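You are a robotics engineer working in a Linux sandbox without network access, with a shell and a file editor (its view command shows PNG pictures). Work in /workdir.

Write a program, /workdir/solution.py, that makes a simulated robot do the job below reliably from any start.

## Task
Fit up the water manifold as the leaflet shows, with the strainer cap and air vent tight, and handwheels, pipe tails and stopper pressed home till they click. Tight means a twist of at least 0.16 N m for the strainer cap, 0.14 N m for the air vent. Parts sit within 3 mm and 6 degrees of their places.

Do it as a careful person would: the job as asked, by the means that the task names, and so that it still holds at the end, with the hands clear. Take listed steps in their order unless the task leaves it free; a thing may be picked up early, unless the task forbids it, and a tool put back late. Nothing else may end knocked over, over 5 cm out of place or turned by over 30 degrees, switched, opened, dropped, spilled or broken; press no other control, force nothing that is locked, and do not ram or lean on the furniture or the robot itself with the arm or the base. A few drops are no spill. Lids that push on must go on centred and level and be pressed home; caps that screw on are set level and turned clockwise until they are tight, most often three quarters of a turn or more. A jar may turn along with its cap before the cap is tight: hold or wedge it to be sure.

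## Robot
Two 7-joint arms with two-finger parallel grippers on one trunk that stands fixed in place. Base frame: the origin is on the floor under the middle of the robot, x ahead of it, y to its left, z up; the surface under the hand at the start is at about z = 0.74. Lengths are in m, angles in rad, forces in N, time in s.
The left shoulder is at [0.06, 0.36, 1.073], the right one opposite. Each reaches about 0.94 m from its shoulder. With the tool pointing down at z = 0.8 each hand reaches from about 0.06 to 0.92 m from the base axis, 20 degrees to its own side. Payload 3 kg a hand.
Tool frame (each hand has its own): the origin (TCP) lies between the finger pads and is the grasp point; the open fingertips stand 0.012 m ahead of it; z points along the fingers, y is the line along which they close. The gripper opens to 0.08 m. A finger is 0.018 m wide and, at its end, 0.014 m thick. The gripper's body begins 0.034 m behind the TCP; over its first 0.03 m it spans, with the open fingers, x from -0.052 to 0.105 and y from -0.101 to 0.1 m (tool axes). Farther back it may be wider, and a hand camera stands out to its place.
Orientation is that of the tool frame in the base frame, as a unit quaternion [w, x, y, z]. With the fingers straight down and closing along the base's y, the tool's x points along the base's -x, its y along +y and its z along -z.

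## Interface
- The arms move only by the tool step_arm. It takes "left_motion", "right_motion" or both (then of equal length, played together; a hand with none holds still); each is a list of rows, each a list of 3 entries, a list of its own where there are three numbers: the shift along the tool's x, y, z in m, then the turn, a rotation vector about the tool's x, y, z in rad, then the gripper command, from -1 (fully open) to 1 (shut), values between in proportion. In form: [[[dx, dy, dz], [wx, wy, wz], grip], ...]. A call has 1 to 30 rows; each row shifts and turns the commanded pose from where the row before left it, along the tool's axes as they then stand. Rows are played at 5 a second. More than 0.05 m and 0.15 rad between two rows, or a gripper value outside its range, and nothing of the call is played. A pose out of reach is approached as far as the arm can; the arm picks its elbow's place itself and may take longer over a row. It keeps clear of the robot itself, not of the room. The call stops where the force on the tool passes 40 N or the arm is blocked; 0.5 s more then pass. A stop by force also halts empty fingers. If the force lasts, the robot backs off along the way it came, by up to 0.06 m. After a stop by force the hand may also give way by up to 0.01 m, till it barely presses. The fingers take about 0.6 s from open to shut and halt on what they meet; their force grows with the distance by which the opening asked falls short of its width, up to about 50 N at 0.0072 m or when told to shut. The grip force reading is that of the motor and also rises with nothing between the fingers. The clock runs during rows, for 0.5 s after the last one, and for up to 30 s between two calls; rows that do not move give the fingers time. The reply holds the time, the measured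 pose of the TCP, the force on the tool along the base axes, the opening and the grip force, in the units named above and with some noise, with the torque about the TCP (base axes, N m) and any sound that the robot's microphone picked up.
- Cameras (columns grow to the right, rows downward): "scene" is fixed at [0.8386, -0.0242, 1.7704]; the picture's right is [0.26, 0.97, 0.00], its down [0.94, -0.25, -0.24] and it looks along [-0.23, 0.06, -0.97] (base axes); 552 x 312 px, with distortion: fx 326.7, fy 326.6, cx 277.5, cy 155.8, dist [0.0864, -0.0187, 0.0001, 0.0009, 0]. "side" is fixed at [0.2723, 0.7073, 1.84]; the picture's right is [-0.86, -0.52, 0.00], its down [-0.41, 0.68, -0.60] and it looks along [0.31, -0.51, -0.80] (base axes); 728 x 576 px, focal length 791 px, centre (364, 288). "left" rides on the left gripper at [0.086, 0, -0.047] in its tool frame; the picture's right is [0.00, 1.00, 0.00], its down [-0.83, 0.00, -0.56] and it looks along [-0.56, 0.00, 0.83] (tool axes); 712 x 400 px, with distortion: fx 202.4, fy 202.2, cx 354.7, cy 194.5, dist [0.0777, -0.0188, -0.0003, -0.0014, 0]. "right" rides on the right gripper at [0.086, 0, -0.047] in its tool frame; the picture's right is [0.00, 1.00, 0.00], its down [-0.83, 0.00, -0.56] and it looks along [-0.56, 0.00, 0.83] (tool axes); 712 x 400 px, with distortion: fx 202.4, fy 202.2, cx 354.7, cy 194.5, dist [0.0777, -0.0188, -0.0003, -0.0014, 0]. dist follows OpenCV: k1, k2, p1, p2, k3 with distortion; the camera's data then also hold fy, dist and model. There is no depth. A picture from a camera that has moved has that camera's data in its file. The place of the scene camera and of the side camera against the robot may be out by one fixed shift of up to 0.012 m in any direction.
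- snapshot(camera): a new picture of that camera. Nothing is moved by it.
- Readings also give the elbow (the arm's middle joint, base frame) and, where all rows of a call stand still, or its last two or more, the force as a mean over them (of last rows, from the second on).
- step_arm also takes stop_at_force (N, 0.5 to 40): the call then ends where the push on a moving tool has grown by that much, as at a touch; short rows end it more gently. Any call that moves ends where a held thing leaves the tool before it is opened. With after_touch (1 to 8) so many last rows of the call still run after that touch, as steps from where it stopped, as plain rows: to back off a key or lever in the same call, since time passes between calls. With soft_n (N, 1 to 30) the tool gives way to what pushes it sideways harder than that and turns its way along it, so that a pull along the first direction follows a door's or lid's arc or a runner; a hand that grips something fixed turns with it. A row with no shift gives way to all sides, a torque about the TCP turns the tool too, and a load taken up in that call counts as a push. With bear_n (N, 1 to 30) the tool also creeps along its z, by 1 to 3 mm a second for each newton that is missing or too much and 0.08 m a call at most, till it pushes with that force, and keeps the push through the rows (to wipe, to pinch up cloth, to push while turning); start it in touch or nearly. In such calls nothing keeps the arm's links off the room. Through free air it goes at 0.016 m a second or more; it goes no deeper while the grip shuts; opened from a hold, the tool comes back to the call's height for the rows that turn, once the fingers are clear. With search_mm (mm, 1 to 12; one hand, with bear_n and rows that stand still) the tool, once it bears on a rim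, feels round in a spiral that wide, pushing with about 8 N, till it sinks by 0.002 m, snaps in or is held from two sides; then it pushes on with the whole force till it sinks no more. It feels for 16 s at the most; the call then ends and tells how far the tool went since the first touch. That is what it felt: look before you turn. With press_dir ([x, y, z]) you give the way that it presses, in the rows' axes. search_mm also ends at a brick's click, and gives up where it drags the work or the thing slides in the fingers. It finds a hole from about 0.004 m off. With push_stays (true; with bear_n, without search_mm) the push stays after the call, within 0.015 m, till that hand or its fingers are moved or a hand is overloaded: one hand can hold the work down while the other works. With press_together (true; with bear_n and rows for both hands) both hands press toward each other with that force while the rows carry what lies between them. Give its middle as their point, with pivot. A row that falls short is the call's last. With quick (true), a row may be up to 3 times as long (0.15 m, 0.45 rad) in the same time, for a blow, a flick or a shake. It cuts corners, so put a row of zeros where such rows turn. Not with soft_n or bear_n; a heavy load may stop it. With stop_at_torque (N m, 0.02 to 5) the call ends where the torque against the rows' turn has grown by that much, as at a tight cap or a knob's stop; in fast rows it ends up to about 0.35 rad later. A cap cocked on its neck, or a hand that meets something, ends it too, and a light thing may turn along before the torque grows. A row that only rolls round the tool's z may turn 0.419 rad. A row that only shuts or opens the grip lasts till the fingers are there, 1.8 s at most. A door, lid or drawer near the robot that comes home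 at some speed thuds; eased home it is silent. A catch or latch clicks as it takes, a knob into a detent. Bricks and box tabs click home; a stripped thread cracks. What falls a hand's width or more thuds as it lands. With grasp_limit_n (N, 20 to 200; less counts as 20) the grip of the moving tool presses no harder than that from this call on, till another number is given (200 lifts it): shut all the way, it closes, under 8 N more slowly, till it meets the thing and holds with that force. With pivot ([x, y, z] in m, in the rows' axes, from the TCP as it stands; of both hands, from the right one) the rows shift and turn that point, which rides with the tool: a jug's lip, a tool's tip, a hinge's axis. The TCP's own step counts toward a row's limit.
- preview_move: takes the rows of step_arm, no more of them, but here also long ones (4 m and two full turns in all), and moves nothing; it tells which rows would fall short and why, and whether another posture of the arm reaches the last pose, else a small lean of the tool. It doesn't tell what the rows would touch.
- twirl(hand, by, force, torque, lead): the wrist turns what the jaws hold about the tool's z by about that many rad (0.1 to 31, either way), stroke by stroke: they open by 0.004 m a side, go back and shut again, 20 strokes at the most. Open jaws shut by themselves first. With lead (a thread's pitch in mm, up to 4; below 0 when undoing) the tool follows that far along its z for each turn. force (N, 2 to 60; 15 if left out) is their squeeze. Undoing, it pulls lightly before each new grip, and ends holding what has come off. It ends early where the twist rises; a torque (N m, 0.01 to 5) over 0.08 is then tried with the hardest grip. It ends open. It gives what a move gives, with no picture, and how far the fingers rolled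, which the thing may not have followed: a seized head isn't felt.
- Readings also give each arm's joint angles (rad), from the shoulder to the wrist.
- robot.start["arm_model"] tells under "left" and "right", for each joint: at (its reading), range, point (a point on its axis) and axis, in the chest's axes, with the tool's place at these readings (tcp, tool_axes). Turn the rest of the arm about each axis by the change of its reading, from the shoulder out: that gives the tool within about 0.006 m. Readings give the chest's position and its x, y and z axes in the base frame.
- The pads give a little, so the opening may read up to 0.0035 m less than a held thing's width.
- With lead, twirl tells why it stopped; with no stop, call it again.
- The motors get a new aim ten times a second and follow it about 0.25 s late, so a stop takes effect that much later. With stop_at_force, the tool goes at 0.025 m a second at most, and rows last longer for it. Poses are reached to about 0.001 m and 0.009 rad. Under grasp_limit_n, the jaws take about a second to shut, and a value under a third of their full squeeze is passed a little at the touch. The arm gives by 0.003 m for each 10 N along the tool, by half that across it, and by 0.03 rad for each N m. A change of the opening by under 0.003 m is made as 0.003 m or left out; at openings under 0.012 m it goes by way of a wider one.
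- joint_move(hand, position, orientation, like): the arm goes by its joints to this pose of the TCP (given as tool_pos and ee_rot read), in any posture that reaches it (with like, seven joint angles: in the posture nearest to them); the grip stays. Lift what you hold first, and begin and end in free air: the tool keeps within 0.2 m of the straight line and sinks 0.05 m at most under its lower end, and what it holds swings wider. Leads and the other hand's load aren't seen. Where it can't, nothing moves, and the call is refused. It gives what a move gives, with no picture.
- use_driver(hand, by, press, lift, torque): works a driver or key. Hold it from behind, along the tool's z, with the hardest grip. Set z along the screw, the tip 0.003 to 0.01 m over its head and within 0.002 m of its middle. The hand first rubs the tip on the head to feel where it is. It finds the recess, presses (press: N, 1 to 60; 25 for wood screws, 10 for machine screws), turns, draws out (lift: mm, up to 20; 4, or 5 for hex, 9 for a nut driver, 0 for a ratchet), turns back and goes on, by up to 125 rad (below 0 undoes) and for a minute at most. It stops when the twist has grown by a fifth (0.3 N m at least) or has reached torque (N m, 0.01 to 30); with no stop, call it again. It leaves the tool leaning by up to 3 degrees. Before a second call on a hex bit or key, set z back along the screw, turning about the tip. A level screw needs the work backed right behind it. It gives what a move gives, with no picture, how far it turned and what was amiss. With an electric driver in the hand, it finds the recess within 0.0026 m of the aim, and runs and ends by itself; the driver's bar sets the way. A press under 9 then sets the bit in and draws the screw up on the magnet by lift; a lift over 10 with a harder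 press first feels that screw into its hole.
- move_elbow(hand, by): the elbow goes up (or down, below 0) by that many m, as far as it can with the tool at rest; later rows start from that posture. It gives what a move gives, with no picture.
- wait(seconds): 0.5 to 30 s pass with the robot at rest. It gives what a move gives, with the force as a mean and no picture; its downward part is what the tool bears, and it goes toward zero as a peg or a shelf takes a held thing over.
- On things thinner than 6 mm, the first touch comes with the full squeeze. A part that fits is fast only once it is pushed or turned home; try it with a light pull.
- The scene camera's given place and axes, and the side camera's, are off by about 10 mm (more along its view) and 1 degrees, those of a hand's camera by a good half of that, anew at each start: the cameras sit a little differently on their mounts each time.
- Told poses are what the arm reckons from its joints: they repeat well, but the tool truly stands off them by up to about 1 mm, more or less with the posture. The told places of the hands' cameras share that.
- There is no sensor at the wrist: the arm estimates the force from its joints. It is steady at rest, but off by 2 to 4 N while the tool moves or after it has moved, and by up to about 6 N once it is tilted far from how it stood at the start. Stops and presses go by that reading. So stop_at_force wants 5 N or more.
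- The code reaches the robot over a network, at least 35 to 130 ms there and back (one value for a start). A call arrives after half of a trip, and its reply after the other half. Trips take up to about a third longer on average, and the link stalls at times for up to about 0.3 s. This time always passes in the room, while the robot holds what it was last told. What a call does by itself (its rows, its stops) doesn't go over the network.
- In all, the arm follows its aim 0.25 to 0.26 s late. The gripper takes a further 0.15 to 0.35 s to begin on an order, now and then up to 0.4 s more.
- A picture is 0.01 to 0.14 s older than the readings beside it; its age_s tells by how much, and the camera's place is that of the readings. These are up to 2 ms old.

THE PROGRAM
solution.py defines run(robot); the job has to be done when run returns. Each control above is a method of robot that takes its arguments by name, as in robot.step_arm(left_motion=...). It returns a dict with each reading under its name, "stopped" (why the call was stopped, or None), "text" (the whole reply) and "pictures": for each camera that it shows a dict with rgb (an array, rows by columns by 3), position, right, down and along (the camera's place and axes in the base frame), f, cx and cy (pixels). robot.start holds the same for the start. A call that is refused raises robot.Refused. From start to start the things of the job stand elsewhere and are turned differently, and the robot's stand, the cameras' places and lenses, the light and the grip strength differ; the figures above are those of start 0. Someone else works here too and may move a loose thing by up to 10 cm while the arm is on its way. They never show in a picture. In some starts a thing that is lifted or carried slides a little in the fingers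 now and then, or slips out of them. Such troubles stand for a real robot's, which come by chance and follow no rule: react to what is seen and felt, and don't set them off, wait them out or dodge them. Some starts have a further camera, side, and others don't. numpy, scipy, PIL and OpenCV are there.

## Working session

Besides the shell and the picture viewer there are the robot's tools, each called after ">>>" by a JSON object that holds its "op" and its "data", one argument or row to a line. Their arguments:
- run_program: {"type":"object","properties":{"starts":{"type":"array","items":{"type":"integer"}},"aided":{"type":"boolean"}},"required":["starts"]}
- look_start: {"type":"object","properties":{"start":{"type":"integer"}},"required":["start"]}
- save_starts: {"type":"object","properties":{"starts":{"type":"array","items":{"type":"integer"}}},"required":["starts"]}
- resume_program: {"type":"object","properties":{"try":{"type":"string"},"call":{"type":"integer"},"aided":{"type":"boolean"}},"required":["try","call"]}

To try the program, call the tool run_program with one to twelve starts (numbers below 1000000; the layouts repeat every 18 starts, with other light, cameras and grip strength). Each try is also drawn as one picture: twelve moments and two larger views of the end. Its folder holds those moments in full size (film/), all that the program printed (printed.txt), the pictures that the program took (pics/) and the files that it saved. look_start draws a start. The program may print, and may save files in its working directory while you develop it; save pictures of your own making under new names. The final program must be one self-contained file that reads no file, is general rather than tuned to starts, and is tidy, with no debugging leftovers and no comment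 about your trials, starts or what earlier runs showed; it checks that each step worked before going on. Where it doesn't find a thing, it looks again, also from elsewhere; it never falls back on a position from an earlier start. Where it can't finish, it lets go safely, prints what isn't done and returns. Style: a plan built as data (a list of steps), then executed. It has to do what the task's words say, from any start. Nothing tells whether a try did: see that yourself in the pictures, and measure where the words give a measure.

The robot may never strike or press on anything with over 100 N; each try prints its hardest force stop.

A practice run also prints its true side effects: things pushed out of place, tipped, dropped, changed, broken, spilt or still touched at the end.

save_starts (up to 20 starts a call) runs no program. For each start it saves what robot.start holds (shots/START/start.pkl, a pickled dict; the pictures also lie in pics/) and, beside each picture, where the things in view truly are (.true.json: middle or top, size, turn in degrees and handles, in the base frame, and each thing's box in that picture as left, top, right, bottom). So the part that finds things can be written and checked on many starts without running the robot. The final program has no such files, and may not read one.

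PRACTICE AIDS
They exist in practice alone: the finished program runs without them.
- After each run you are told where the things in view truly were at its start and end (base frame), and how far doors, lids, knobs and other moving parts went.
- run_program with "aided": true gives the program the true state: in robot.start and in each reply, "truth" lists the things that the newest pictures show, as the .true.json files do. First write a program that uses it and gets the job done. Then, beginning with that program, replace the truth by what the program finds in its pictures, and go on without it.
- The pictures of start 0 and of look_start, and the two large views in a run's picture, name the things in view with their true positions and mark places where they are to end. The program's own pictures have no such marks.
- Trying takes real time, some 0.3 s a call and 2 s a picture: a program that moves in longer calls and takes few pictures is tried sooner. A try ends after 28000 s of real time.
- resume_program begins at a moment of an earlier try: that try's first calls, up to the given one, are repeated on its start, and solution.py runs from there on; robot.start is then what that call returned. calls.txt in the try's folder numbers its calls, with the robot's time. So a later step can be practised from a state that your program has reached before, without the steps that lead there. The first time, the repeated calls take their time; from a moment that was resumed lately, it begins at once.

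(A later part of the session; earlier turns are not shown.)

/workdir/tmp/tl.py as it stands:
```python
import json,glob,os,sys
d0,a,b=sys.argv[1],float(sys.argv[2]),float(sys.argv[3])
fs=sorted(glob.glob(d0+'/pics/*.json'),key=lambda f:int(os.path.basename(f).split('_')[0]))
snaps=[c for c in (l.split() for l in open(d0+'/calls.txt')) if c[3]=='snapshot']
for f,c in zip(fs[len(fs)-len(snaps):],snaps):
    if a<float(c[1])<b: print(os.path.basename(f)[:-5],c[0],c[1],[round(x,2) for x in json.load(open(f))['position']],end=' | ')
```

>>> {"op": "run_program", "data": {
  "starts": [294,295,296,297,298,299,300,301,302,303,304,305]
}}

```text
start 294: the program ran to its end; ended at 976 s after 347 calls; force stops 3, the hardest at 43 N; side effects: none; picture: runs/070_start294/film.png
truly, at the start (base frame, m): water manifold middle [0.623, -0.066, 0.776], turned -90.0 degrees; strainer middle [0.664, 0.319, 0.776], turned -31.0 degrees; strainer cap middle [0.763, 0.245, 0.763], turned -144.0 degrees; air vent middle [0.824, 0.19, 0.762], turned 98.0 degrees; handwheel middle [0.822, 0.439, 0.753], turned -42.0 degrees; pipe tail middle [0.681, -0.479, 0.798], turned -82.0 degrees; handwheel middle [0.753, 0.319, 0.761], turned -125.0 degrees; pipe tail middle [0.582, -0.363, 0.798], turned -82.0 degrees; handwheel middle [0.567, 0.235, 0.753], turned 2.0 degrees; pipe tail middle [0.662, -0.351, 0.798], turned -82.0 degrees; handwheel middle [0.656, 0.274, 0.761], turned -103.0 degrees; blanking stopper middle [0.722, -0.411, 0.759], turned -169.0 degrees; valve parts board middle [0.714, 0.265, 0.744], turned -93.0 degrees; pipe board middle [0.67, -0.41, 0.752], turned -82.0 degrees
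truly, at the end (base frame, m): water manifold middle [0.623, -0.066, 0.776], turned -90.0 degrees; strainer middle [0.659, 0.054, 0.792], turned -33.0 degrees; strainer cap middle [0.658, 0.053, 0.812], turned -139.0 degrees; air vent middle [0.658, -0.192, 0.822], turned 115.0 degrees; handwheel middle [0.658, 0.001, 0.816], turned 104.0 degrees; pipe tail middle [0.588, 0.002, 0.834], turned -81.0 degrees; handwheel middle [0.658, -0.047, 0.816], turned -177.0 degrees; pipe tail middle [0.588, -0.046, 0.834], turned -120.0 degrees; handwheel middle [0.658, -0.095, 0.816], turned 50.0 degrees; pipe tail middle [0.588, -0.094, 0.834], turned -119.0 degrees; handwheel middle [0.658, -0.143, 0.816], turned -76.0 degrees; blanking stopper middle [0.588, -0.142, 0.805], turned -82.0 degrees; orange work t-shirt middle [0.662, -0.669, 0.784], its own corners (two of the hem, then the upper outer ends) [[0.67, -0.762, 0.743], [0.644, -0.658, 0.742], [0.791, -0.749, 0.752], [0.603, -0.737, 0.741]], the middle of its top edge [0.694, -0.558, 0.745], 12% lying open; pipe board middle [0.67, -0.41, 0.752], turned -82.0 degrees; valve parts board middle [0.714, 0.265, 0.744], turned -93.0 degrees
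The manifold is fitted up.

start 295: the program ran to its end; ended at 1014 s after 360 calls; force stops 3, the hardest at 42 N; side effects: none; picture: runs/070_start295/film.png
truly, at the start (base frame, m): water manifold middle [0.691, -0.09, 0.776], turned -22.0 degrees; strainer middle [0.773, 0.275, 0.776], turned -157.0 degrees; strainer cap middle [0.785, 0.204, 0.763], turned 97.0 degrees; air vent middle [0.846, 0.25, 0.762], turned 130.0 degrees; handwheel middle [0.663, 0.089, 0.761], turned -9.0 degrees; pipe tail middle [0.738, -0.473, 0.798], turned -91.0 degrees; handwheel middle [0.69, 0.272, 0.761], turned -87.0 degrees; pipe tail middle [0.66, -0.342, 0.798], turned -91.0 degrees; handwheel middle [0.624, 0.236, 0.761], turned 55.0 degrees; pipe tail middle [0.74, -0.343, 0.798], turned -91.0 degrees; handwheel middle [0.695, 0.203, 0.761], turned -81.0 degrees; blanking stopper middle [0.715, -0.389, 0.758], turned 72.0 degrees; valve parts board middle [0.739, 0.216, 0.744], turned -81.0 degrees; pipe board middle [0.739, -0.403, 0.752], turned -91.0 degrees
truly, at the end (base frame, m): water manifold middle [0.68, -0.095, 0.776], turned -25.0 degrees; strainer middle [0.586, -0.012, 0.792], turned -151.0 degrees; strainer cap middle [0.586, -0.012, 0.812], turned 93.0 degrees; air vent middle [0.808, -0.116, 0.822], turned 81.0 degrees; handwheel middle [0.633, -0.034, 0.816], turned 9.0 degrees; pipe tail middle [0.604, -0.097, 0.834], turned -93.0 degrees; handwheel middle [0.677, -0.054, 0.816], turned -89.0 degrees; pipe tail middle [0.647, -0.118, 0.834], turned -93.0 degrees; handwheel middle [0.72, -0.075, 0.816], turned 123.0 degrees; pipe tail middle [0.69, -0.138, 0.834], turned -72.0 degrees; handwheel middle [0.764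, -0.095, 0.816], turned -30.0 degrees; blanking stopper middle [0.734, -0.159, 0.805], turned -31.0 degrees; orange work t-shirt middle [0.712, -0.669, 0.784], its own corners (two of the hem, then the upper outer ends) [[0.72, -0.762, 0.743], [0.694, -0.658, 0.742], [0.841, -0.749, 0.752], [0.653, -0.737, 0.741]], the middle of its top edge [0.744, -0.558, 0.745], 12% lying open; pipe board middle [0.739, -0.403, 0.752], turned -91.0 degrees; valve parts board middle [0.739, 0.216, 0.744], turned -81.0 degrees
The manifold is fitted up.

start 296: the program ran to its end; ended at 1248 s after 440 calls; force stops 0; side effects: none; picture: runs/070_start296/film.png
truly, at the start (base frame, m): water manifold middle [0.639, -0.152, 0.776], turned -83.0 degrees; strainer middle [0.707, 0.205, 0.776], turned 14.0 degrees; strainer cap middle [0.586, 0.208, 0.763], turned 87.0 degrees; air vent middle [0.606, 0.29, 0.756], turned 127.0 degrees; handwheel middle [0.755, 0.21, 0.761], turned 76.0 degrees; pipe tail middle [0.619, -0.585, 0.798], turned -99.0 degrees; handwheel middle [0.664, 0.192, 0.761], turned -4.0 degrees; pipe tail middle [0.56, -0.444, 0.798], turned -99.0 degrees; handwheel middle [0.74, 0.104, 0.761], turned 67.0 degrees; pipe tail middle [0.639, -0.456, 0.798], turned -99.0 degrees; handwheel middle [0.613, 0.112, 0.761], turned -113.0 degrees; blanking stopper middle [0.669, -0.486, 0.758], turned 179.0 degrees; valve parts board middle [0.655, 0.15, 0.744], turned -90.0 degrees; pipe board middle [0.63, -0.516, 0.752], turned -99.0 degrees
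truly, at the end (base frame, m): water manifold middle [0.634, -0.165, 0.776], turned -82.0 degrees; strainer middle [0.651, -0.041, 0.792], turned 15.0 degrees; strainer cap middle [0.652, -0.041, 0.812], turned 87.0 degrees; air vent middle [0.686, -0.283, 0.822], turned 90.0 degrees; handwheel middle [0.659, -0.092, 0.816], turned 35.0 degrees; pipe tail middle [0.59, -0.102, 0.834], turned -99.0 degrees; handwheel middle [0.666, -0.14, 0.816], turned 24.0 degrees; pipe tail middle [0.597, -0.15, 0.834], turned -99.0 degrees; handwheel middle [0.673, -0.187, 0.816], turned 95.0 degrees; pipe tail middle [0.603, -0.197, 0.834], turned -106.0 degrees; handwheel middle [0.68, -0.235, 0.816], turned -166.0 degrees; blanking stopper middle [0.61, -0.245, 0.805], turned -111.0 degrees; pipe board middle [0.63, -0.516, 0.752], turned -99.0 degrees; orange work t-shirt middle [0.612, -0.769, 0.784], its own corners (two of the hem, then the upper outer ends) [[0.62, -0.862, 0.743], [0.594, -0.758, 0.742], [0.741, -0.849, 0.752], [0.553, -0.837, 0.741]], the middle of its top edge [0.644, -0.658, 0.745], 12% lying open; valve parts board middle [0.655, 0.15, 0.744], turned -90.0 degrees
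Setback: the yellow pipe tail is no longer between the fingers; trying again.
The manifold is fitted up.

start 297: the program ran to its end; ended at 1098 s after 408 calls; force stops 1, the hardest at 42 N; side effects: none; picture: runs/070_start297/film.png
truly, at the start (base frame, m): water manifold middle [0.593, -0.026, 0.776], turned -16.0 degrees; strainer middle [0.689, 0.348, 0.776], turned -96.0 degrees; strainer cap middle [0.642, 0.266, 0.763], turned 69.0 degrees; air vent middle [0.524, 0.367, 0.762], turned 180.0 degrees; handwheel middle [0.766, 0.177, 0.753], turned 41.0 degrees; pipe tail middle [0.615, -0.394, 0.798], turned -86.0 degrees; handwheel middle [0.642, 0.356, 0.761], turned 132.0 degrees; pipe tail middle [0.527, -0.269, 0.798], turned -86.0 degrees; handwheel middle [0.592, 0.488, 0.753], turned 51.0 degrees; pipe tail middle [0.607, -0.264, 0.798], turned -86.0 degrees; handwheel middle [0.587, 0.304, 0.761], turned 64.0 degrees; blanking stopper middle [0.613, -0.306, 0.759], turned -45.0 degrees; valve parts board middle [0.617, 0.291, 0.744], turned -96.0 degrees; pipe board middle [0.611, -0.324, 0.752], turned -86.0 degrees; leaflet middle [0.907, 0.022, 0.873], turned -91.0 degrees
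truly, at the end (base frame, m): water manifold middle [0.594, -0.026, 0.776], turned -16.0 degrees; strainer middle [0.489, 0.041, 0.792], turned -98.0 degrees; strainer cap middle [0.488, 0.041, 0.812], turned 55.0 degrees; air vent middle [0.723, -0.027, 0.822], turned 122.0 degrees; handwheel middle [0.538, 0.027, 0.816], turned 39.0 degrees; pipe tail middle [0.519, -0.04, 0.834], turned -87.0 degrees; handwheel middle [0.584, 0.013, 0.816], turned 130.0 degrees; pipe tail middle [0.565, -0.054, 0.834], turned -77.0 degrees; handwheel middle [0.63, 0.0, 0.816], turned 49.0 degrees; pipe tail middle [0.611, -0.067, 0.834], turned -88.0 degrees; handwheel middle [0.676, -0.014, 0.816], turned 62.0 degrees; blanking stopper middle [0.657, -0.081, 0.805], turned -64.0 degrees; orange work t-shirt middle [0.612, -0.619, 0.784], its own corners (two of the hem, then the upper outer ends) [[0.62, -0.712, 0.743], [0.594, -0.608, 0.742], [0.741, -0.699, 0.752], [0.553, -0.687, 0.741]], the middle of its top edge [0.644, -0.508, 0.745], 12% lying open; pipe board middle [0.61, -0.324, 0.752], turned -86.0 degrees; valve parts board middle [0.617, 0.291, 0.744], turned -96.0 degrees
Setback: the fingers shut at 0 mm on the yellow handwheel; trying again.
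The manifold is fitted up.

start 298: the program ran to its end; ended at 3351 s after 1227 calls; force stops 2, the hardest at 44 N; side effects: manifold wheel yellow on the floor; picture: runs/070_start298/film.png
truly, at the start (base frame, m): water manifold middle [0.683, -0.064, 0.776], turned -89.0 degrees; strainer middle [0.769, 0.301, 0.776], turned 36.0 degrees; strainer cap middle [0.77, 0.211, 0.763], turned -114.0 degrees; air vent middle [0.749, 0.137, 0.762], turned 31.0 degrees; handwheel middle [0.604, 0.161, 0.761], turned -147.0 degrees; pipe tail middle [0.702, -0.442, 0.798], turned -87.0 degrees; handwheel middle [0.696, 0.258, 0.761], turned 1.0 degrees; pipe tail middle [0.614, -0.317, 0.798], turned -87.0 degrees; handwheel middle [0.719, 0.427, 0.753], turned 36.0 degrees; pipe tail middle [0.694, -0.312, 0.798], turned -87.0 degrees; handwheel middle [0.639, 0.27, 0.761], turned -14.0 degrees; blanking stopper middle [0.745, -0.435, 0.759], turned 71.0 degrees; valve parts board middle [0.705, 0.25, 0.744], turned -90.0 degrees; pipe board middle [0.698, -0.372, 0.752], turned -87.0 degrees
truly, at the end (base frame, m): water manifold middle [0.683, -0.063, 0.776], turned -89.0 degrees; strainer cap middle [0.716, 0.058, 0.812], turned -118.0 degrees; air vent middle [0.719, -0.187, 0.822], turned 112.0 degrees; handwheel middle [0.717, 0.006, 0.816], turned -164.0 degrees; pipe tail middle [0.702, -0.442, 0.798], turned -87.0 degrees; handwheel middle [0.717, -0.042, 0.816], turned -81.0 degrees; pipe tail middle [0.614, -0.317, 0.798], turned -87.0 degrees; pipe tail middle [0.694, -0.312, 0.798], turned -87.0 degrees; handwheel middle [0.718, -0.138, 0.816], turned 34.0 degrees; blanking stopper middle [0.745, -0.435, 0.759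], turned 71.0 degrees; orange work t-shirt middle [0.662, -0.669, 0.784], its own corners (two of the hem, then the upper outer ends) [[0.67, -0.762, 0.743], [0.644, -0.658, 0.742], [0.791, -0.749, 0.752], [0.603, -0.737, 0.741]], the middle of its top edge [0.694, -0.558, 0.745], 12% lying open; pipe board middle [0.698, -0.372, 0.752], turned -87.0 degrees; valve parts board middle [0.705, 0.25, 0.744], turned -90.0 degrees
Setback: the yellow handwheel is no longer between the fingers; trying again.
Setback: the yellow handwheel is nowhere to be seen; trying again.
Setback: the yellow handwheel is nowhere to be seen; trying again.
Setback: the yellow handwheel is nowhere to be seen; trying again.
Setback: the yellow handwheel is nowhere to be seen; trying again.
Setback: the yellow handwheel is nowhere to be seen; trying again.
Setback: the yellow handwheel is nowhere to be seen; trying again.
Setback: the yellow handwheel is nowhere to be seen; trying again.
Setback: the yellow handwheel is nowhere to be seen; trying again.
Setback: the yellow handwheel is nowhere to be seen; trying again.
Setback: the yellow handwheel is nowhere to be seen; trying again.
Setback: the yellow handwheel is nowhere to be seen; trying again.
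Setback: the yellow handwheel is nowhere to be seen; trying again.
Setback: the yellow handwheel is nowhere to be seen; trying again.
Stopping: the yellow handwheel is nowhere to be seen.
Not fitted: stopper, yellow handwheel, blue pipe tail, green pipe tail, yellow pipe tail.

start 299: the program ran to its end; ended at 1016 s after 371 calls; force stops 3, the hardest at 43 N; side effects: none; picture: runs/070_start299/film.png
truly, at the start (base frame, m): water manifold middle [0.711, -0.053, 0.776], turned -91.0 degrees; strainer middle [0.77, 0.315, 0.776], turned -90.0 degrees; strainer cap middle [0.77, 0.245, 0.763], turned -90.0 degrees; air vent middle [0.869, 0.144, 0.754], turned 121.0 degrees; handwheel middle [0.61, 0.193, 0.761], turned -99.0 degrees; pipe tail middle [0.68, -0.484, 0.798], turned -96.0 degrees; handwheel middle [0.695, 0.31, 0.761], turned -90.0 degrees; pipe tail middle [0.614, -0.346, 0.798], turned -96.0 degrees; handwheel middle [0.668, 0.396, 0.753], turned -58.0 degrees; pipe tail middle [0.694, -0.355, 0.798], turned -96.0 degrees; handwheel middle [0.711, 0.233, 0.761], turned -167.0 degrees; blanking stopper middle [0.655, -0.413, 0.759], turned -85.0 degrees; valve parts board middle [0.705, 0.25, 0.744], turned -90.0 degrees; pipe board middle [0.687, -0.414, 0.752], turned -96.0 degrees
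truly, at the end (base frame, m): water manifold middle [0.71, -0.053, 0.776], turned -91.0 degrees; strainer middle [0.746, 0.066, 0.792], turned -92.0 degrees; strainer cap middle [0.746, 0.066, 0.812], turned -91.0 degrees; air vent middle [0.744, -0.179, 0.822], turned -13.0 degrees; handwheel middle [0.746, 0.014, 0.816], turned -41.0 degrees; pipe tail middle [0.676, 0.015, 0.834], turned -98.0 degrees; handwheel middle [0.745, -0.034, 0.816], turned -51.0 degrees; pipe tail middle [0.675, -0.033, 0.834], turned -58.0 degrees; handwheel middle [0.745, -0.082, 0.816], turned -30.0 degrees; pipe tail middle [0.675, -0.081, 0.834], turned -98.0 degrees; handwheel middle [0.744, -0.13, 0.816], turned -129.0 degrees; blanking stopper middle [0.674, -0.129, 0.805], turned -30.0 degrees; orange work t-shirt middle [0.662, -0.669, 0.784], its own corners (two of the hem, then the upper outer ends) [[0.67, -0.762, 0.743], [0.644, -0.658, 0.742], [0.791, -0.749, 0.752], [0.603, -0.737, 0.741]], the middle of its top edge [0.694, -0.558, 0.745], 12% lying open; pipe board middle [0.688, -0.414, 0.752], turned -96.0 degrees; valve parts board middle [0.705, 0.25, 0.744], turned -90.0 degrees
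The manifold is fitted up.

start 300: the program ran to its end; ended at 1262 s after 452 calls; force stops 7, the hardest at 44 N; side effects: none; picture: runs/070_start300/film.png
truly, at the start (base frame, m): water manifold middle [0.684, -0.096, 0.776], turned 179.0 degrees; strainer middle [0.757, 0.248, 0.776], turned -88.0 degrees; strainer cap middle [0.723, 0.16, 0.763], turned -82.0 degrees; air vent middle [0.723, 0.1, 0.762], turned 85.0 degrees; handwheel middle [0.832, 0.008, 0.753], turned 67.0 degrees; pipe tail middle [0.705, -0.49, 0.798], turned -90.0 degrees; handwheel middle [0.682, 0.241, 0.761], turned -88.0 degrees; pipe tail middle [0.625, -0.36, 0.798], turned -90.0 degrees; handwheel middle [0.608, 0.265, 0.761], turned 142.0 degrees; pipe tail middle [0.705, -0.36, 0.798], turned -90.0 degrees; handwheel middle [0.655, 0.144, 0.761], turned -34.0 degrees; blanking stopper middle [0.648, -0.479, 0.758], turned 0.0 degrees; valve parts board middle [0.694, 0.181, 0.744], turned -88.0 degrees; pipe board middle [0.705, -0.42, 0.752], turned -90.0 degrees
truly, at the end (base frame, m): water manifold middle [0.684, -0.096, 0.776], turned 179.0 degrees; strainer middle [0.803, -0.134, 0.792], turned -88.0 degrees; strainer cap middle [0.803, -0.134, 0.812], turned -120.0 degrees; air vent middle [0.558, -0.128, 0.822], turned -166.0 degrees; handwheel middle [0.751, -0.132, 0.816], turned -7.0 degrees; pipe tail middle [0.753, -0.063, 0.834], turned -87.0 degrees; handwheel middle [0.703, -0.131, 0.816], turned -20.0 degrees; pipe tail middle [0.705, -0.061, 0.834], turned -91.0 degrees; handwheel middle [0.655, -0.13, 0.816], turned -110.0 degrees; pipe tail middle [0.657, -0.06, 0.834], turned -91.0 degrees; handwheel middle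 [0.607, -0.129, 0.816], turned -37.0 degrees; blanking stopper middle [0.609, -0.059, 0.805], turned -59.0 degrees; pipe board middle [0.705, -0.42, 0.752], turned -90.0 degrees; orange work t-shirt middle [0.662, -0.719, 0.784], its own corners (two of the hem, then the upper outer ends) [[0.67, -0.812, 0.743], [0.644, -0.708, 0.742], [0.791, -0.799, 0.752], [0.603, -0.787, 0.741]], the middle of its top edge [0.694, -0.608, 0.745], 12% lying open; valve parts board middle [0.694, 0.181, 0.744], turned -88.0 degrees
Setback: the green handwheel is no longer between the fingers; trying again.
The manifold is fitted up.

start 301: the program ran to its end; ended at 1002 s after 342 calls; force stops 3, the hardest at 45 N; side effects: none; picture: runs/070_start301/film.png
truly, at the start (base frame, m): water manifold middle [0.609, -0.061, 0.776], turned 4.0 degrees; strainer middle [0.707, 0.309, 0.776], turned -86.0 degrees; strainer cap middle [0.712, 0.239, 0.763], turned -86.0 degrees; air vent middle [0.806, 0.304, 0.754], turned 91.0 degrees; handwheel middle [0.575, 0.238, 0.761], turned -24.0 degrees; pipe tail middle [0.616, -0.446, 0.798], turned -100.0 degrees; handwheel middle [0.654, 0.239, 0.761], turned 132.0 degrees; pipe tail middle [0.559, -0.304, 0.798], turned -100.0 degrees; handwheel middle [0.648, 0.074, 0.753], turned -40.0 degrees; pipe tail middle [0.638, -0.318, 0.798], turned -100.0 degrees; handwheel middle [0.628, 0.304, 0.761], turned 32.0 degrees; blanking stopper middle [0.613, -0.349, 0.759], turned -38.0 degrees; valve parts board middle [0.647, 0.24, 0.744], turned -86.0 degrees; pipe board middle [0.628, -0.377, 0.752], turned -100.0 degrees; leaflet middle [0.892, -0.059, 0.873], turned -89.0 degrees
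truly, at the end (base frame, m): water manifold middle [0.609, -0.061, 0.776], turned 4.0 degrees; strainer middle [0.487, -0.034, 0.792], turned -88.0 degrees; strainer cap middle [0.487, -0.034, 0.812], turned -83.0 degrees; air vent middle [0.731, -0.017, 0.822], turned 54.0 degrees; handwheel middle [0.538, -0.03, 0.816], turned 84.0 degrees; pipe tail middle [0.543, -0.1, 0.834], turned -103.0 degrees; handwheel middle [0.586, -0.027, 0.816], turned 131.0 degrees; pipe tail middle [0.591, -0.097, 0.834], turned -103.0 degrees; handwheel middle [0.634, -0.024, 0.816], turned -2.0 degrees; pipe tail middle [0.639, -0.094, 0.834], turned -102.0 degrees; handwheel middle [0.682, -0.02, 0.816], turned 11.0 degrees; blanking stopper middle [0.687, -0.09, 0.805], turned -38.0 degrees; orange work t-shirt middle [0.612, -0.669, 0.784], its own corners (two of the hem, then the upper outer ends) [[0.62, -0.762, 0.743], [0.594, -0.658, 0.742], [0.741, -0.749, 0.752], [0.553, -0.737, 0.741]], the middle of its top edge [0.644, -0.558, 0.745], 12% lying open; pipe board middle [0.628, -0.377, 0.752], turned -100.0 degrees; valve parts board middle [0.647, 0.24, 0.744], turned -86.0 degrees
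The manifold is fitted up.

start 302: the program ran to its end; ended at 1081 s after 376 calls; force stops 0; side effects: none; picture: runs/070_start302/film.png
truly, at the start (base frame, m): water manifold middle [0.628, -0.146, 0.776], turned -7.0 degrees; strainer middle [0.66, 0.216, 0.776], turned 170.0 degrees; strainer cap middle [0.709, 0.161, 0.763], turned -93.0 degrees; air vent middle [0.72, 0.352, 0.754], turned -44.0 degrees; handwheel middle [0.814, 0.035, 0.753], turned -26.0 degrees; pipe tail middle [0.664, -0.515, 0.798], turned -94.0 degrees; handwheel middle [0.66, 0.269, 0.761], turned 11.0 degrees; pipe tail middle [0.594, -0.379, 0.798], turned -94.0 degrees; handwheel middle [0.888, 0.123, 0.753], turned 171.0 degrees; pipe tail middle [0.674, -0.385, 0.798], turned -94.0 degrees; handwheel middle [0.765, 0.198, 0.761], turned 18.0 degrees; blanking stopper middle [0.714, -0.389, 0.759], turned -62.0 degrees; valve parts board middle [0.705, 0.2, 0.744], turned -90.0 degrees; pipe board middle [0.669, -0.445, 0.752], turned -94.0 degrees
truly, at the end (base frame, m): water manifold middle [0.628, -0.146, 0.776], turned -7.0 degrees; strainer middle [0.513, -0.096, 0.792], turned 168.0 degrees; strainer cap middle [0.513, -0.096, 0.812], turned -95.0 degrees; air vent middle [0.756, -0.127, 0.822], turned 105.0 degrees; handwheel middle [0.565, -0.102, 0.816], turned 132.0 degrees; pipe tail middle [0.556, -0.172, 0.834], turned -97.0 degrees; handwheel middle [0.613, -0.108, 0.816], turned 9.0 degrees; pipe tail middle [0.604, -0.178, 0.834], turned -98.0 degrees; handwheel middle [0.66, -0.115, 0.816], turned 50.0 degrees; pipe tail middle [0.651, -0.184, 0.834], turned -96.0 degrees; handwheel middle [0.708, -0.121, 0.816],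 turned 146.0 degrees; blanking stopper middle [0.699, -0.19, 0.805], turned -92.0 degrees; pipe board middle [0.669, -0.445, 0.752], turned -94.0 degrees; orange work t-shirt middle [0.662, -0.719, 0.784], its own corners (two of the hem, then the upper outer ends) [[0.67, -0.812, 0.743], [0.644, -0.708, 0.742], [0.791, -0.799, 0.752], [0.603, -0.787, 0.741]], the middle of its top edge [0.694, -0.608, 0.745], 12% lying open; valve parts board middle [0.705, 0.2, 0.744], turned -90.0 degrees
The manifold is fitted up.

start 303: the program ran to its end; ended at 983 s after 344 calls; force stops 1, the hardest at 43 N; side effects: none; picture: runs/070_start303/film.png
truly, at the start (base frame, m): water manifold middle [0.621, -0.037, 0.776], turned 161.0 degrees; strainer middle [0.642, 0.311, 0.776], turned 164.0 degrees; strainer cap middle [0.77, 0.245, 0.763], turned -90.0 degrees; air vent middle [0.729, 0.357, 0.762], turned -1.0 degrees; handwheel middle [0.782, 0.184, 0.761], turned -152.0 degrees; pipe tail middle [0.688, -0.458, 0.798], turned -82.0 degrees; handwheel middle [0.635, 0.255, 0.761], turned -177.0 degrees; pipe tail middle [0.591, -0.341, 0.798], turned -82.0 degrees; handwheel middle [0.693, 0.134, 0.761], turned 180.0 degrees; pipe tail middle [0.67, -0.329, 0.798], turned -82.0 degrees; handwheel middle [0.693, 0.259, 0.761], turned 75.0 degrees; blanking stopper middle [0.616, -0.426, 0.758], turned 3.0 degrees; valve parts board middle [0.705, 0.25, 0.744], turned -90.0 degrees; pipe board middle [0.679, -0.389, 0.752], turned -82.0 degrees
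truly, at the end (base frame, m): water manifold middle [0.621, -0.037, 0.776], turned 161.0 degrees; strainer middle [0.723, -0.109, 0.792], turned -117.0 degrees; strainer cap middle [0.723, -0.11, 0.812], turned -110.0 degrees; air vent middle [0.492, -0.029, 0.822], turned 70.0 degrees; handwheel middle [0.674, -0.092, 0.816], turned 177.0 degrees; pipe tail middle [0.697, -0.026, 0.834], turned -82.0 degrees; handwheel middle [0.629, -0.076, 0.816], turned -179.0 degrees; pipe tail middle [0.652, -0.01, 0.834], turned -82.0 degrees; handwheel middle [0.583, -0.061, 0.816], turned 179.0 degrees; pipe tail middle [0.606, 0.005, 0.834], turned -81.0 degrees; handwheel middle [0.538, -0.045, 0.816], turned 73.0 degrees; blanking stopper middle [0.561, 0.021, 0.805], turned -91.0 degrees; orange work t-shirt middle [0.662, -0.669, 0.784], its own corners (two of the hem, then the upper outer ends) [[0.67, -0.762, 0.743], [0.644, -0.658, 0.742], [0.791, -0.749, 0.752], [0.603, -0.737, 0.741]], the middle of its top edge [0.694, -0.558, 0.745], 12% lying open; pipe board middle [0.678, -0.389, 0.752], turned -82.0 degrees; valve parts board middle [0.705, 0.25, 0.744], turned -90.0 degrees
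The manifold is fitted up.

start 304: the program ran to its end; ended at 1169 s after 402 calls; force stops 3, the hardest at 43 N; side effects: none; picture: runs/070_start304/film.png
truly, at the start (base frame, m): water manifold middle [0.744, 0.002, 0.776], turned 92.0 degrees; strainer middle [0.745, 0.361, 0.776], turned 141.0 degrees; strainer cap middle [0.663, 0.236, 0.763], turned -63.0 degrees; air vent middle [0.714, 0.534, 0.754], turned 86.0 degrees; handwheel middle [0.592, 0.128, 0.753], turned 125.0 degrees; pipe tail middle [0.705, -0.39, 0.798], turned -90.0 degrees; handwheel middle [0.77, 0.281, 0.761], turned 21.0 degrees; pipe tail middle [0.625, -0.26, 0.798], turned -90.0 degrees; handwheel middle [0.882, 0.291, 0.753], turned 10.0 degrees; pipe tail middle [0.705, -0.26, 0.798], turned -90.0 degrees; handwheel middle [0.65, 0.306, 0.761], turned -73.0 degrees; blanking stopper middle [0.656, -0.329, 0.759], turned 52.0 degrees; valve parts board middle [0.705, 0.3, 0.744], turned -90.0 degrees; pipe board middle [0.705, -0.32, 0.752], turned -90.0 degrees
truly, at the end (base frame, m): water manifold middle [0.744, 0.003, 0.776], turned 92.0 degrees; strainer middle [0.714, -0.119, 0.792], turned 159.0 degrees; strainer cap middle [0.714, -0.119, 0.812], turned -67.0 degrees; air vent middle [0.704, 0.126, 0.822], turned 63.0 degrees; handwheel middle [0.712, -0.067, 0.816], turned -177.0 degrees; pipe tail middle [0.782, -0.064, 0.834], turned -91.0 degrees; handwheel middle [0.71, -0.019, 0.816], turned -31.0 degrees; pipe tail middle [0.78, -0.016, 0.834], turned 174.0 degrees; handwheel middle [0.708, 0.029, 0.816], turned 102.0 degrees; pipe tail middle [0.778, 0.032, 0.834], turned -100.0 degrees; handwheel middle [0.706, 0.077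, 0.816], turned -74.0 degrees; blanking stopper middle [0.776, 0.08, 0.805], turned -113.0 degrees; orange work t-shirt middle [0.662, -0.619, 0.784], its own corners (two of the hem, then the upper outer ends) [[0.67, -0.712, 0.743], [0.644, -0.608, 0.742], [0.791, -0.699, 0.752], [0.603, -0.687, 0.741]], the middle of its top edge [0.694, -0.508, 0.745], 12% lying open; pipe board middle [0.705, -0.32, 0.752], turned -90.0 degrees; valve parts board middle [0.705, 0.3, 0.744], turned -90.0 degrees
The manifold is fitted up.

start 305: the program ran to its end; ended at 1128 s after 386 calls; force stops 6, the hardest at 44 N; side effects: none; picture: runs/070_start305/film.png
truly, at the start (base frame, m): water manifold middle [0.693, 0.017, 0.776], turned 172.0 degrees; strainer middle [0.82, 0.415, 0.776], turned -90.0 degrees; strainer cap middle [0.82, 0.345, 0.763], turned -90.0 degrees; air vent middle [0.559, 0.277, 0.754], turned -129.0 degrees; handwheel middle [0.943, 0.292, 0.753], turned 149.0 degrees; pipe tail middle [0.714, -0.384, 0.798], turned -90.0 degrees; handwheel middle [0.824, 0.285, 0.761], turned -58.0 degrees; pipe tail middle [0.634, -0.254, 0.798], turned -90.0 degrees; handwheel middle [0.879, 0.506, 0.753], turned -165.0 degrees; pipe tail middle [0.714, -0.254, 0.798], turned -90.0 degrees; handwheel middle [0.692, 0.316, 0.761], turned 102.0 degrees; blanking stopper middle [0.773, -0.294, 0.759], turned 57.0 degrees; pipe board middle [0.714, -0.314, 0.752], turned -90.0 degrees
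truly, at the end (base frame, m): water manifold middle [0.673, 0.01, 0.776], turned 174.0 degrees; strainer middle [0.789, -0.036, 0.792], turned -159.0 degrees; strainer cap middle [0.789, -0.036, 0.812], turned -113.0 degrees; air vent middle [0.546, -0.013, 0.822], turned 116.0 degrees; handwheel middle [0.738, -0.031, 0.816], turned 58.0 degrees; pipe tail middle [0.744, 0.038, 0.834], turned -33.0 degrees; handwheel middle [0.69, -0.027, 0.816], turned -90.0 degrees; pipe tail middle [0.697, 0.043, 0.834], turned -89.0 degrees; handwheel middle [0.642, -0.022, 0.816], turned -7.0 degrees; pipe tail middle [0.649, 0.048, 0.834], turned -90.0 degrees; handwheel middle [0.594, -0.017, 0.816], turned 99.0 degrees; blanking stopper middle [0.601, 0.052, 0.805], turned 138.0 degrees; orange work t-shirt middle [0.712, -0.569, 0.784], its own corners (two of the hem, then the upper outer ends) [[0.72, -0.662, 0.743], [0.694, -0.558, 0.742], [0.841, -0.649, 0.752], [0.653, -0.637, 0.741]], the middle of its top edge [0.744, -0.458, 0.745], 12% lying open; valve parts board middle [0.755, 0.35, 0.744], turned -90.0 degrees; pipe board middle [0.716, -0.313, 0.752], turned -90.0 degrees
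The manifold is fitted up.
```

```bash
cd /workdir; cp solution.py tmp/final_070.py; rm -rf tmp/src_070; cp -r src tmp/src_070; python tmp/tl.py runs/070_start298 560 760; echo; awk '$2>600 && $2<700' runs/070_start298/calls.txt | tr '\n' ';'
```

```text
209_left 178 562.9 [0.62, 0.21, 0.88] | 216_left 185 583.9 [0.66, 0.03, 0.91] | 228_left 196 604.1 [0.66, 0.02, 0.92] | 231_left 199 613.6 [0.7, 0.52, 0.85] | 244_left 211 641.6 [0.5, 0.42, 1.03] | 246_left 213 643.8 [0.62, 0.42, 1.01] | 248_left 215 647.1 [0.66, 0.26, 1.02] | 252_left 218 656.0 [0.67, 0.29, 1.02] | 254_left 220 660.0 [0.59, 0.06, 1.0] | 256_left 222 662.6 [0.5, 0.14, 1.03] | 258_left 224 667.1 [0.5, 0.12, 0.96] | 263_right 229 675.9 [0.5, -0.42, 1.03] | 265_right 231 678.0 [0.62, -0.42, 1.0] | 267_right 233 681.5 [0.66, -0.26, 1.02] | 271_right 236 690.6 [0.67, -0.29, 1.02] | 273_right 238 694.6 [0.59, -0.06, 1.0] | 275_right 240 697.1 [0.51, -0.14, 1.03] | 277_right 242 701.9 [0.5, -0.12, 0.96] | 283_left 247 739.1 [0.48, 0.36, 1.02] | 285_left 249 742.0 [0.7, 0.43, 1.01] | 287_left 251 746.7 [0.72, 0.37, 1.01] | 290_left 254 754.7 [0.78, 0.2, 1.02] | 
193 601.5 s step_arm;194 602.6 s step_arm;195 604.0 s step_arm;196 604.1 s snapshot;197 609.4 s step_arm;198 613.5 s step_arm;199 613.6 s snapshot;200 622.5 s step_arm;201 623.7 s step_arm;202 625.7 s step_arm;203 627.4 s step_arm;204 628.6 s step_arm;205 631.4 s step_arm;206 632.9 s step_arm;207 634.7 s step_arm;208 635.9 s step_arm;209 637.5 s step_arm;210 641.6 s step_arm;211 641.6 s snapshot;212 643.7 s step_arm;213 643.8 s snapshot;214 647.0 s step_arm;215 647.1 s snapshot;216 653.9 s step_arm;217 655.9 s step_arm;218 656.0 s snapshot;219 659.9 s step_arm;220 660.0 s snapshot;221 662.5 s step_arm;222 662.6 s snapshot;223 667.1 s step_arm;224 667.1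 s snapshot;225 671.9 s step_arm;226 672.8 s move_elbow;227 673.5 s step_arm;228 675.8 s step_arm;229 675.9 s snapshot;230 677.9 s step_arm;231 678.0 s snapshot;232 681.4 s step_arm;233 681.5 s snapshot;234 688.3 s step_arm;235 690.5 s step_arm;236 690.6 s snapshot;237 694.5 s step_arm;238 694.6 s snapshot;239 697.0 s step_arm;240 697.1 s snapshot;
```

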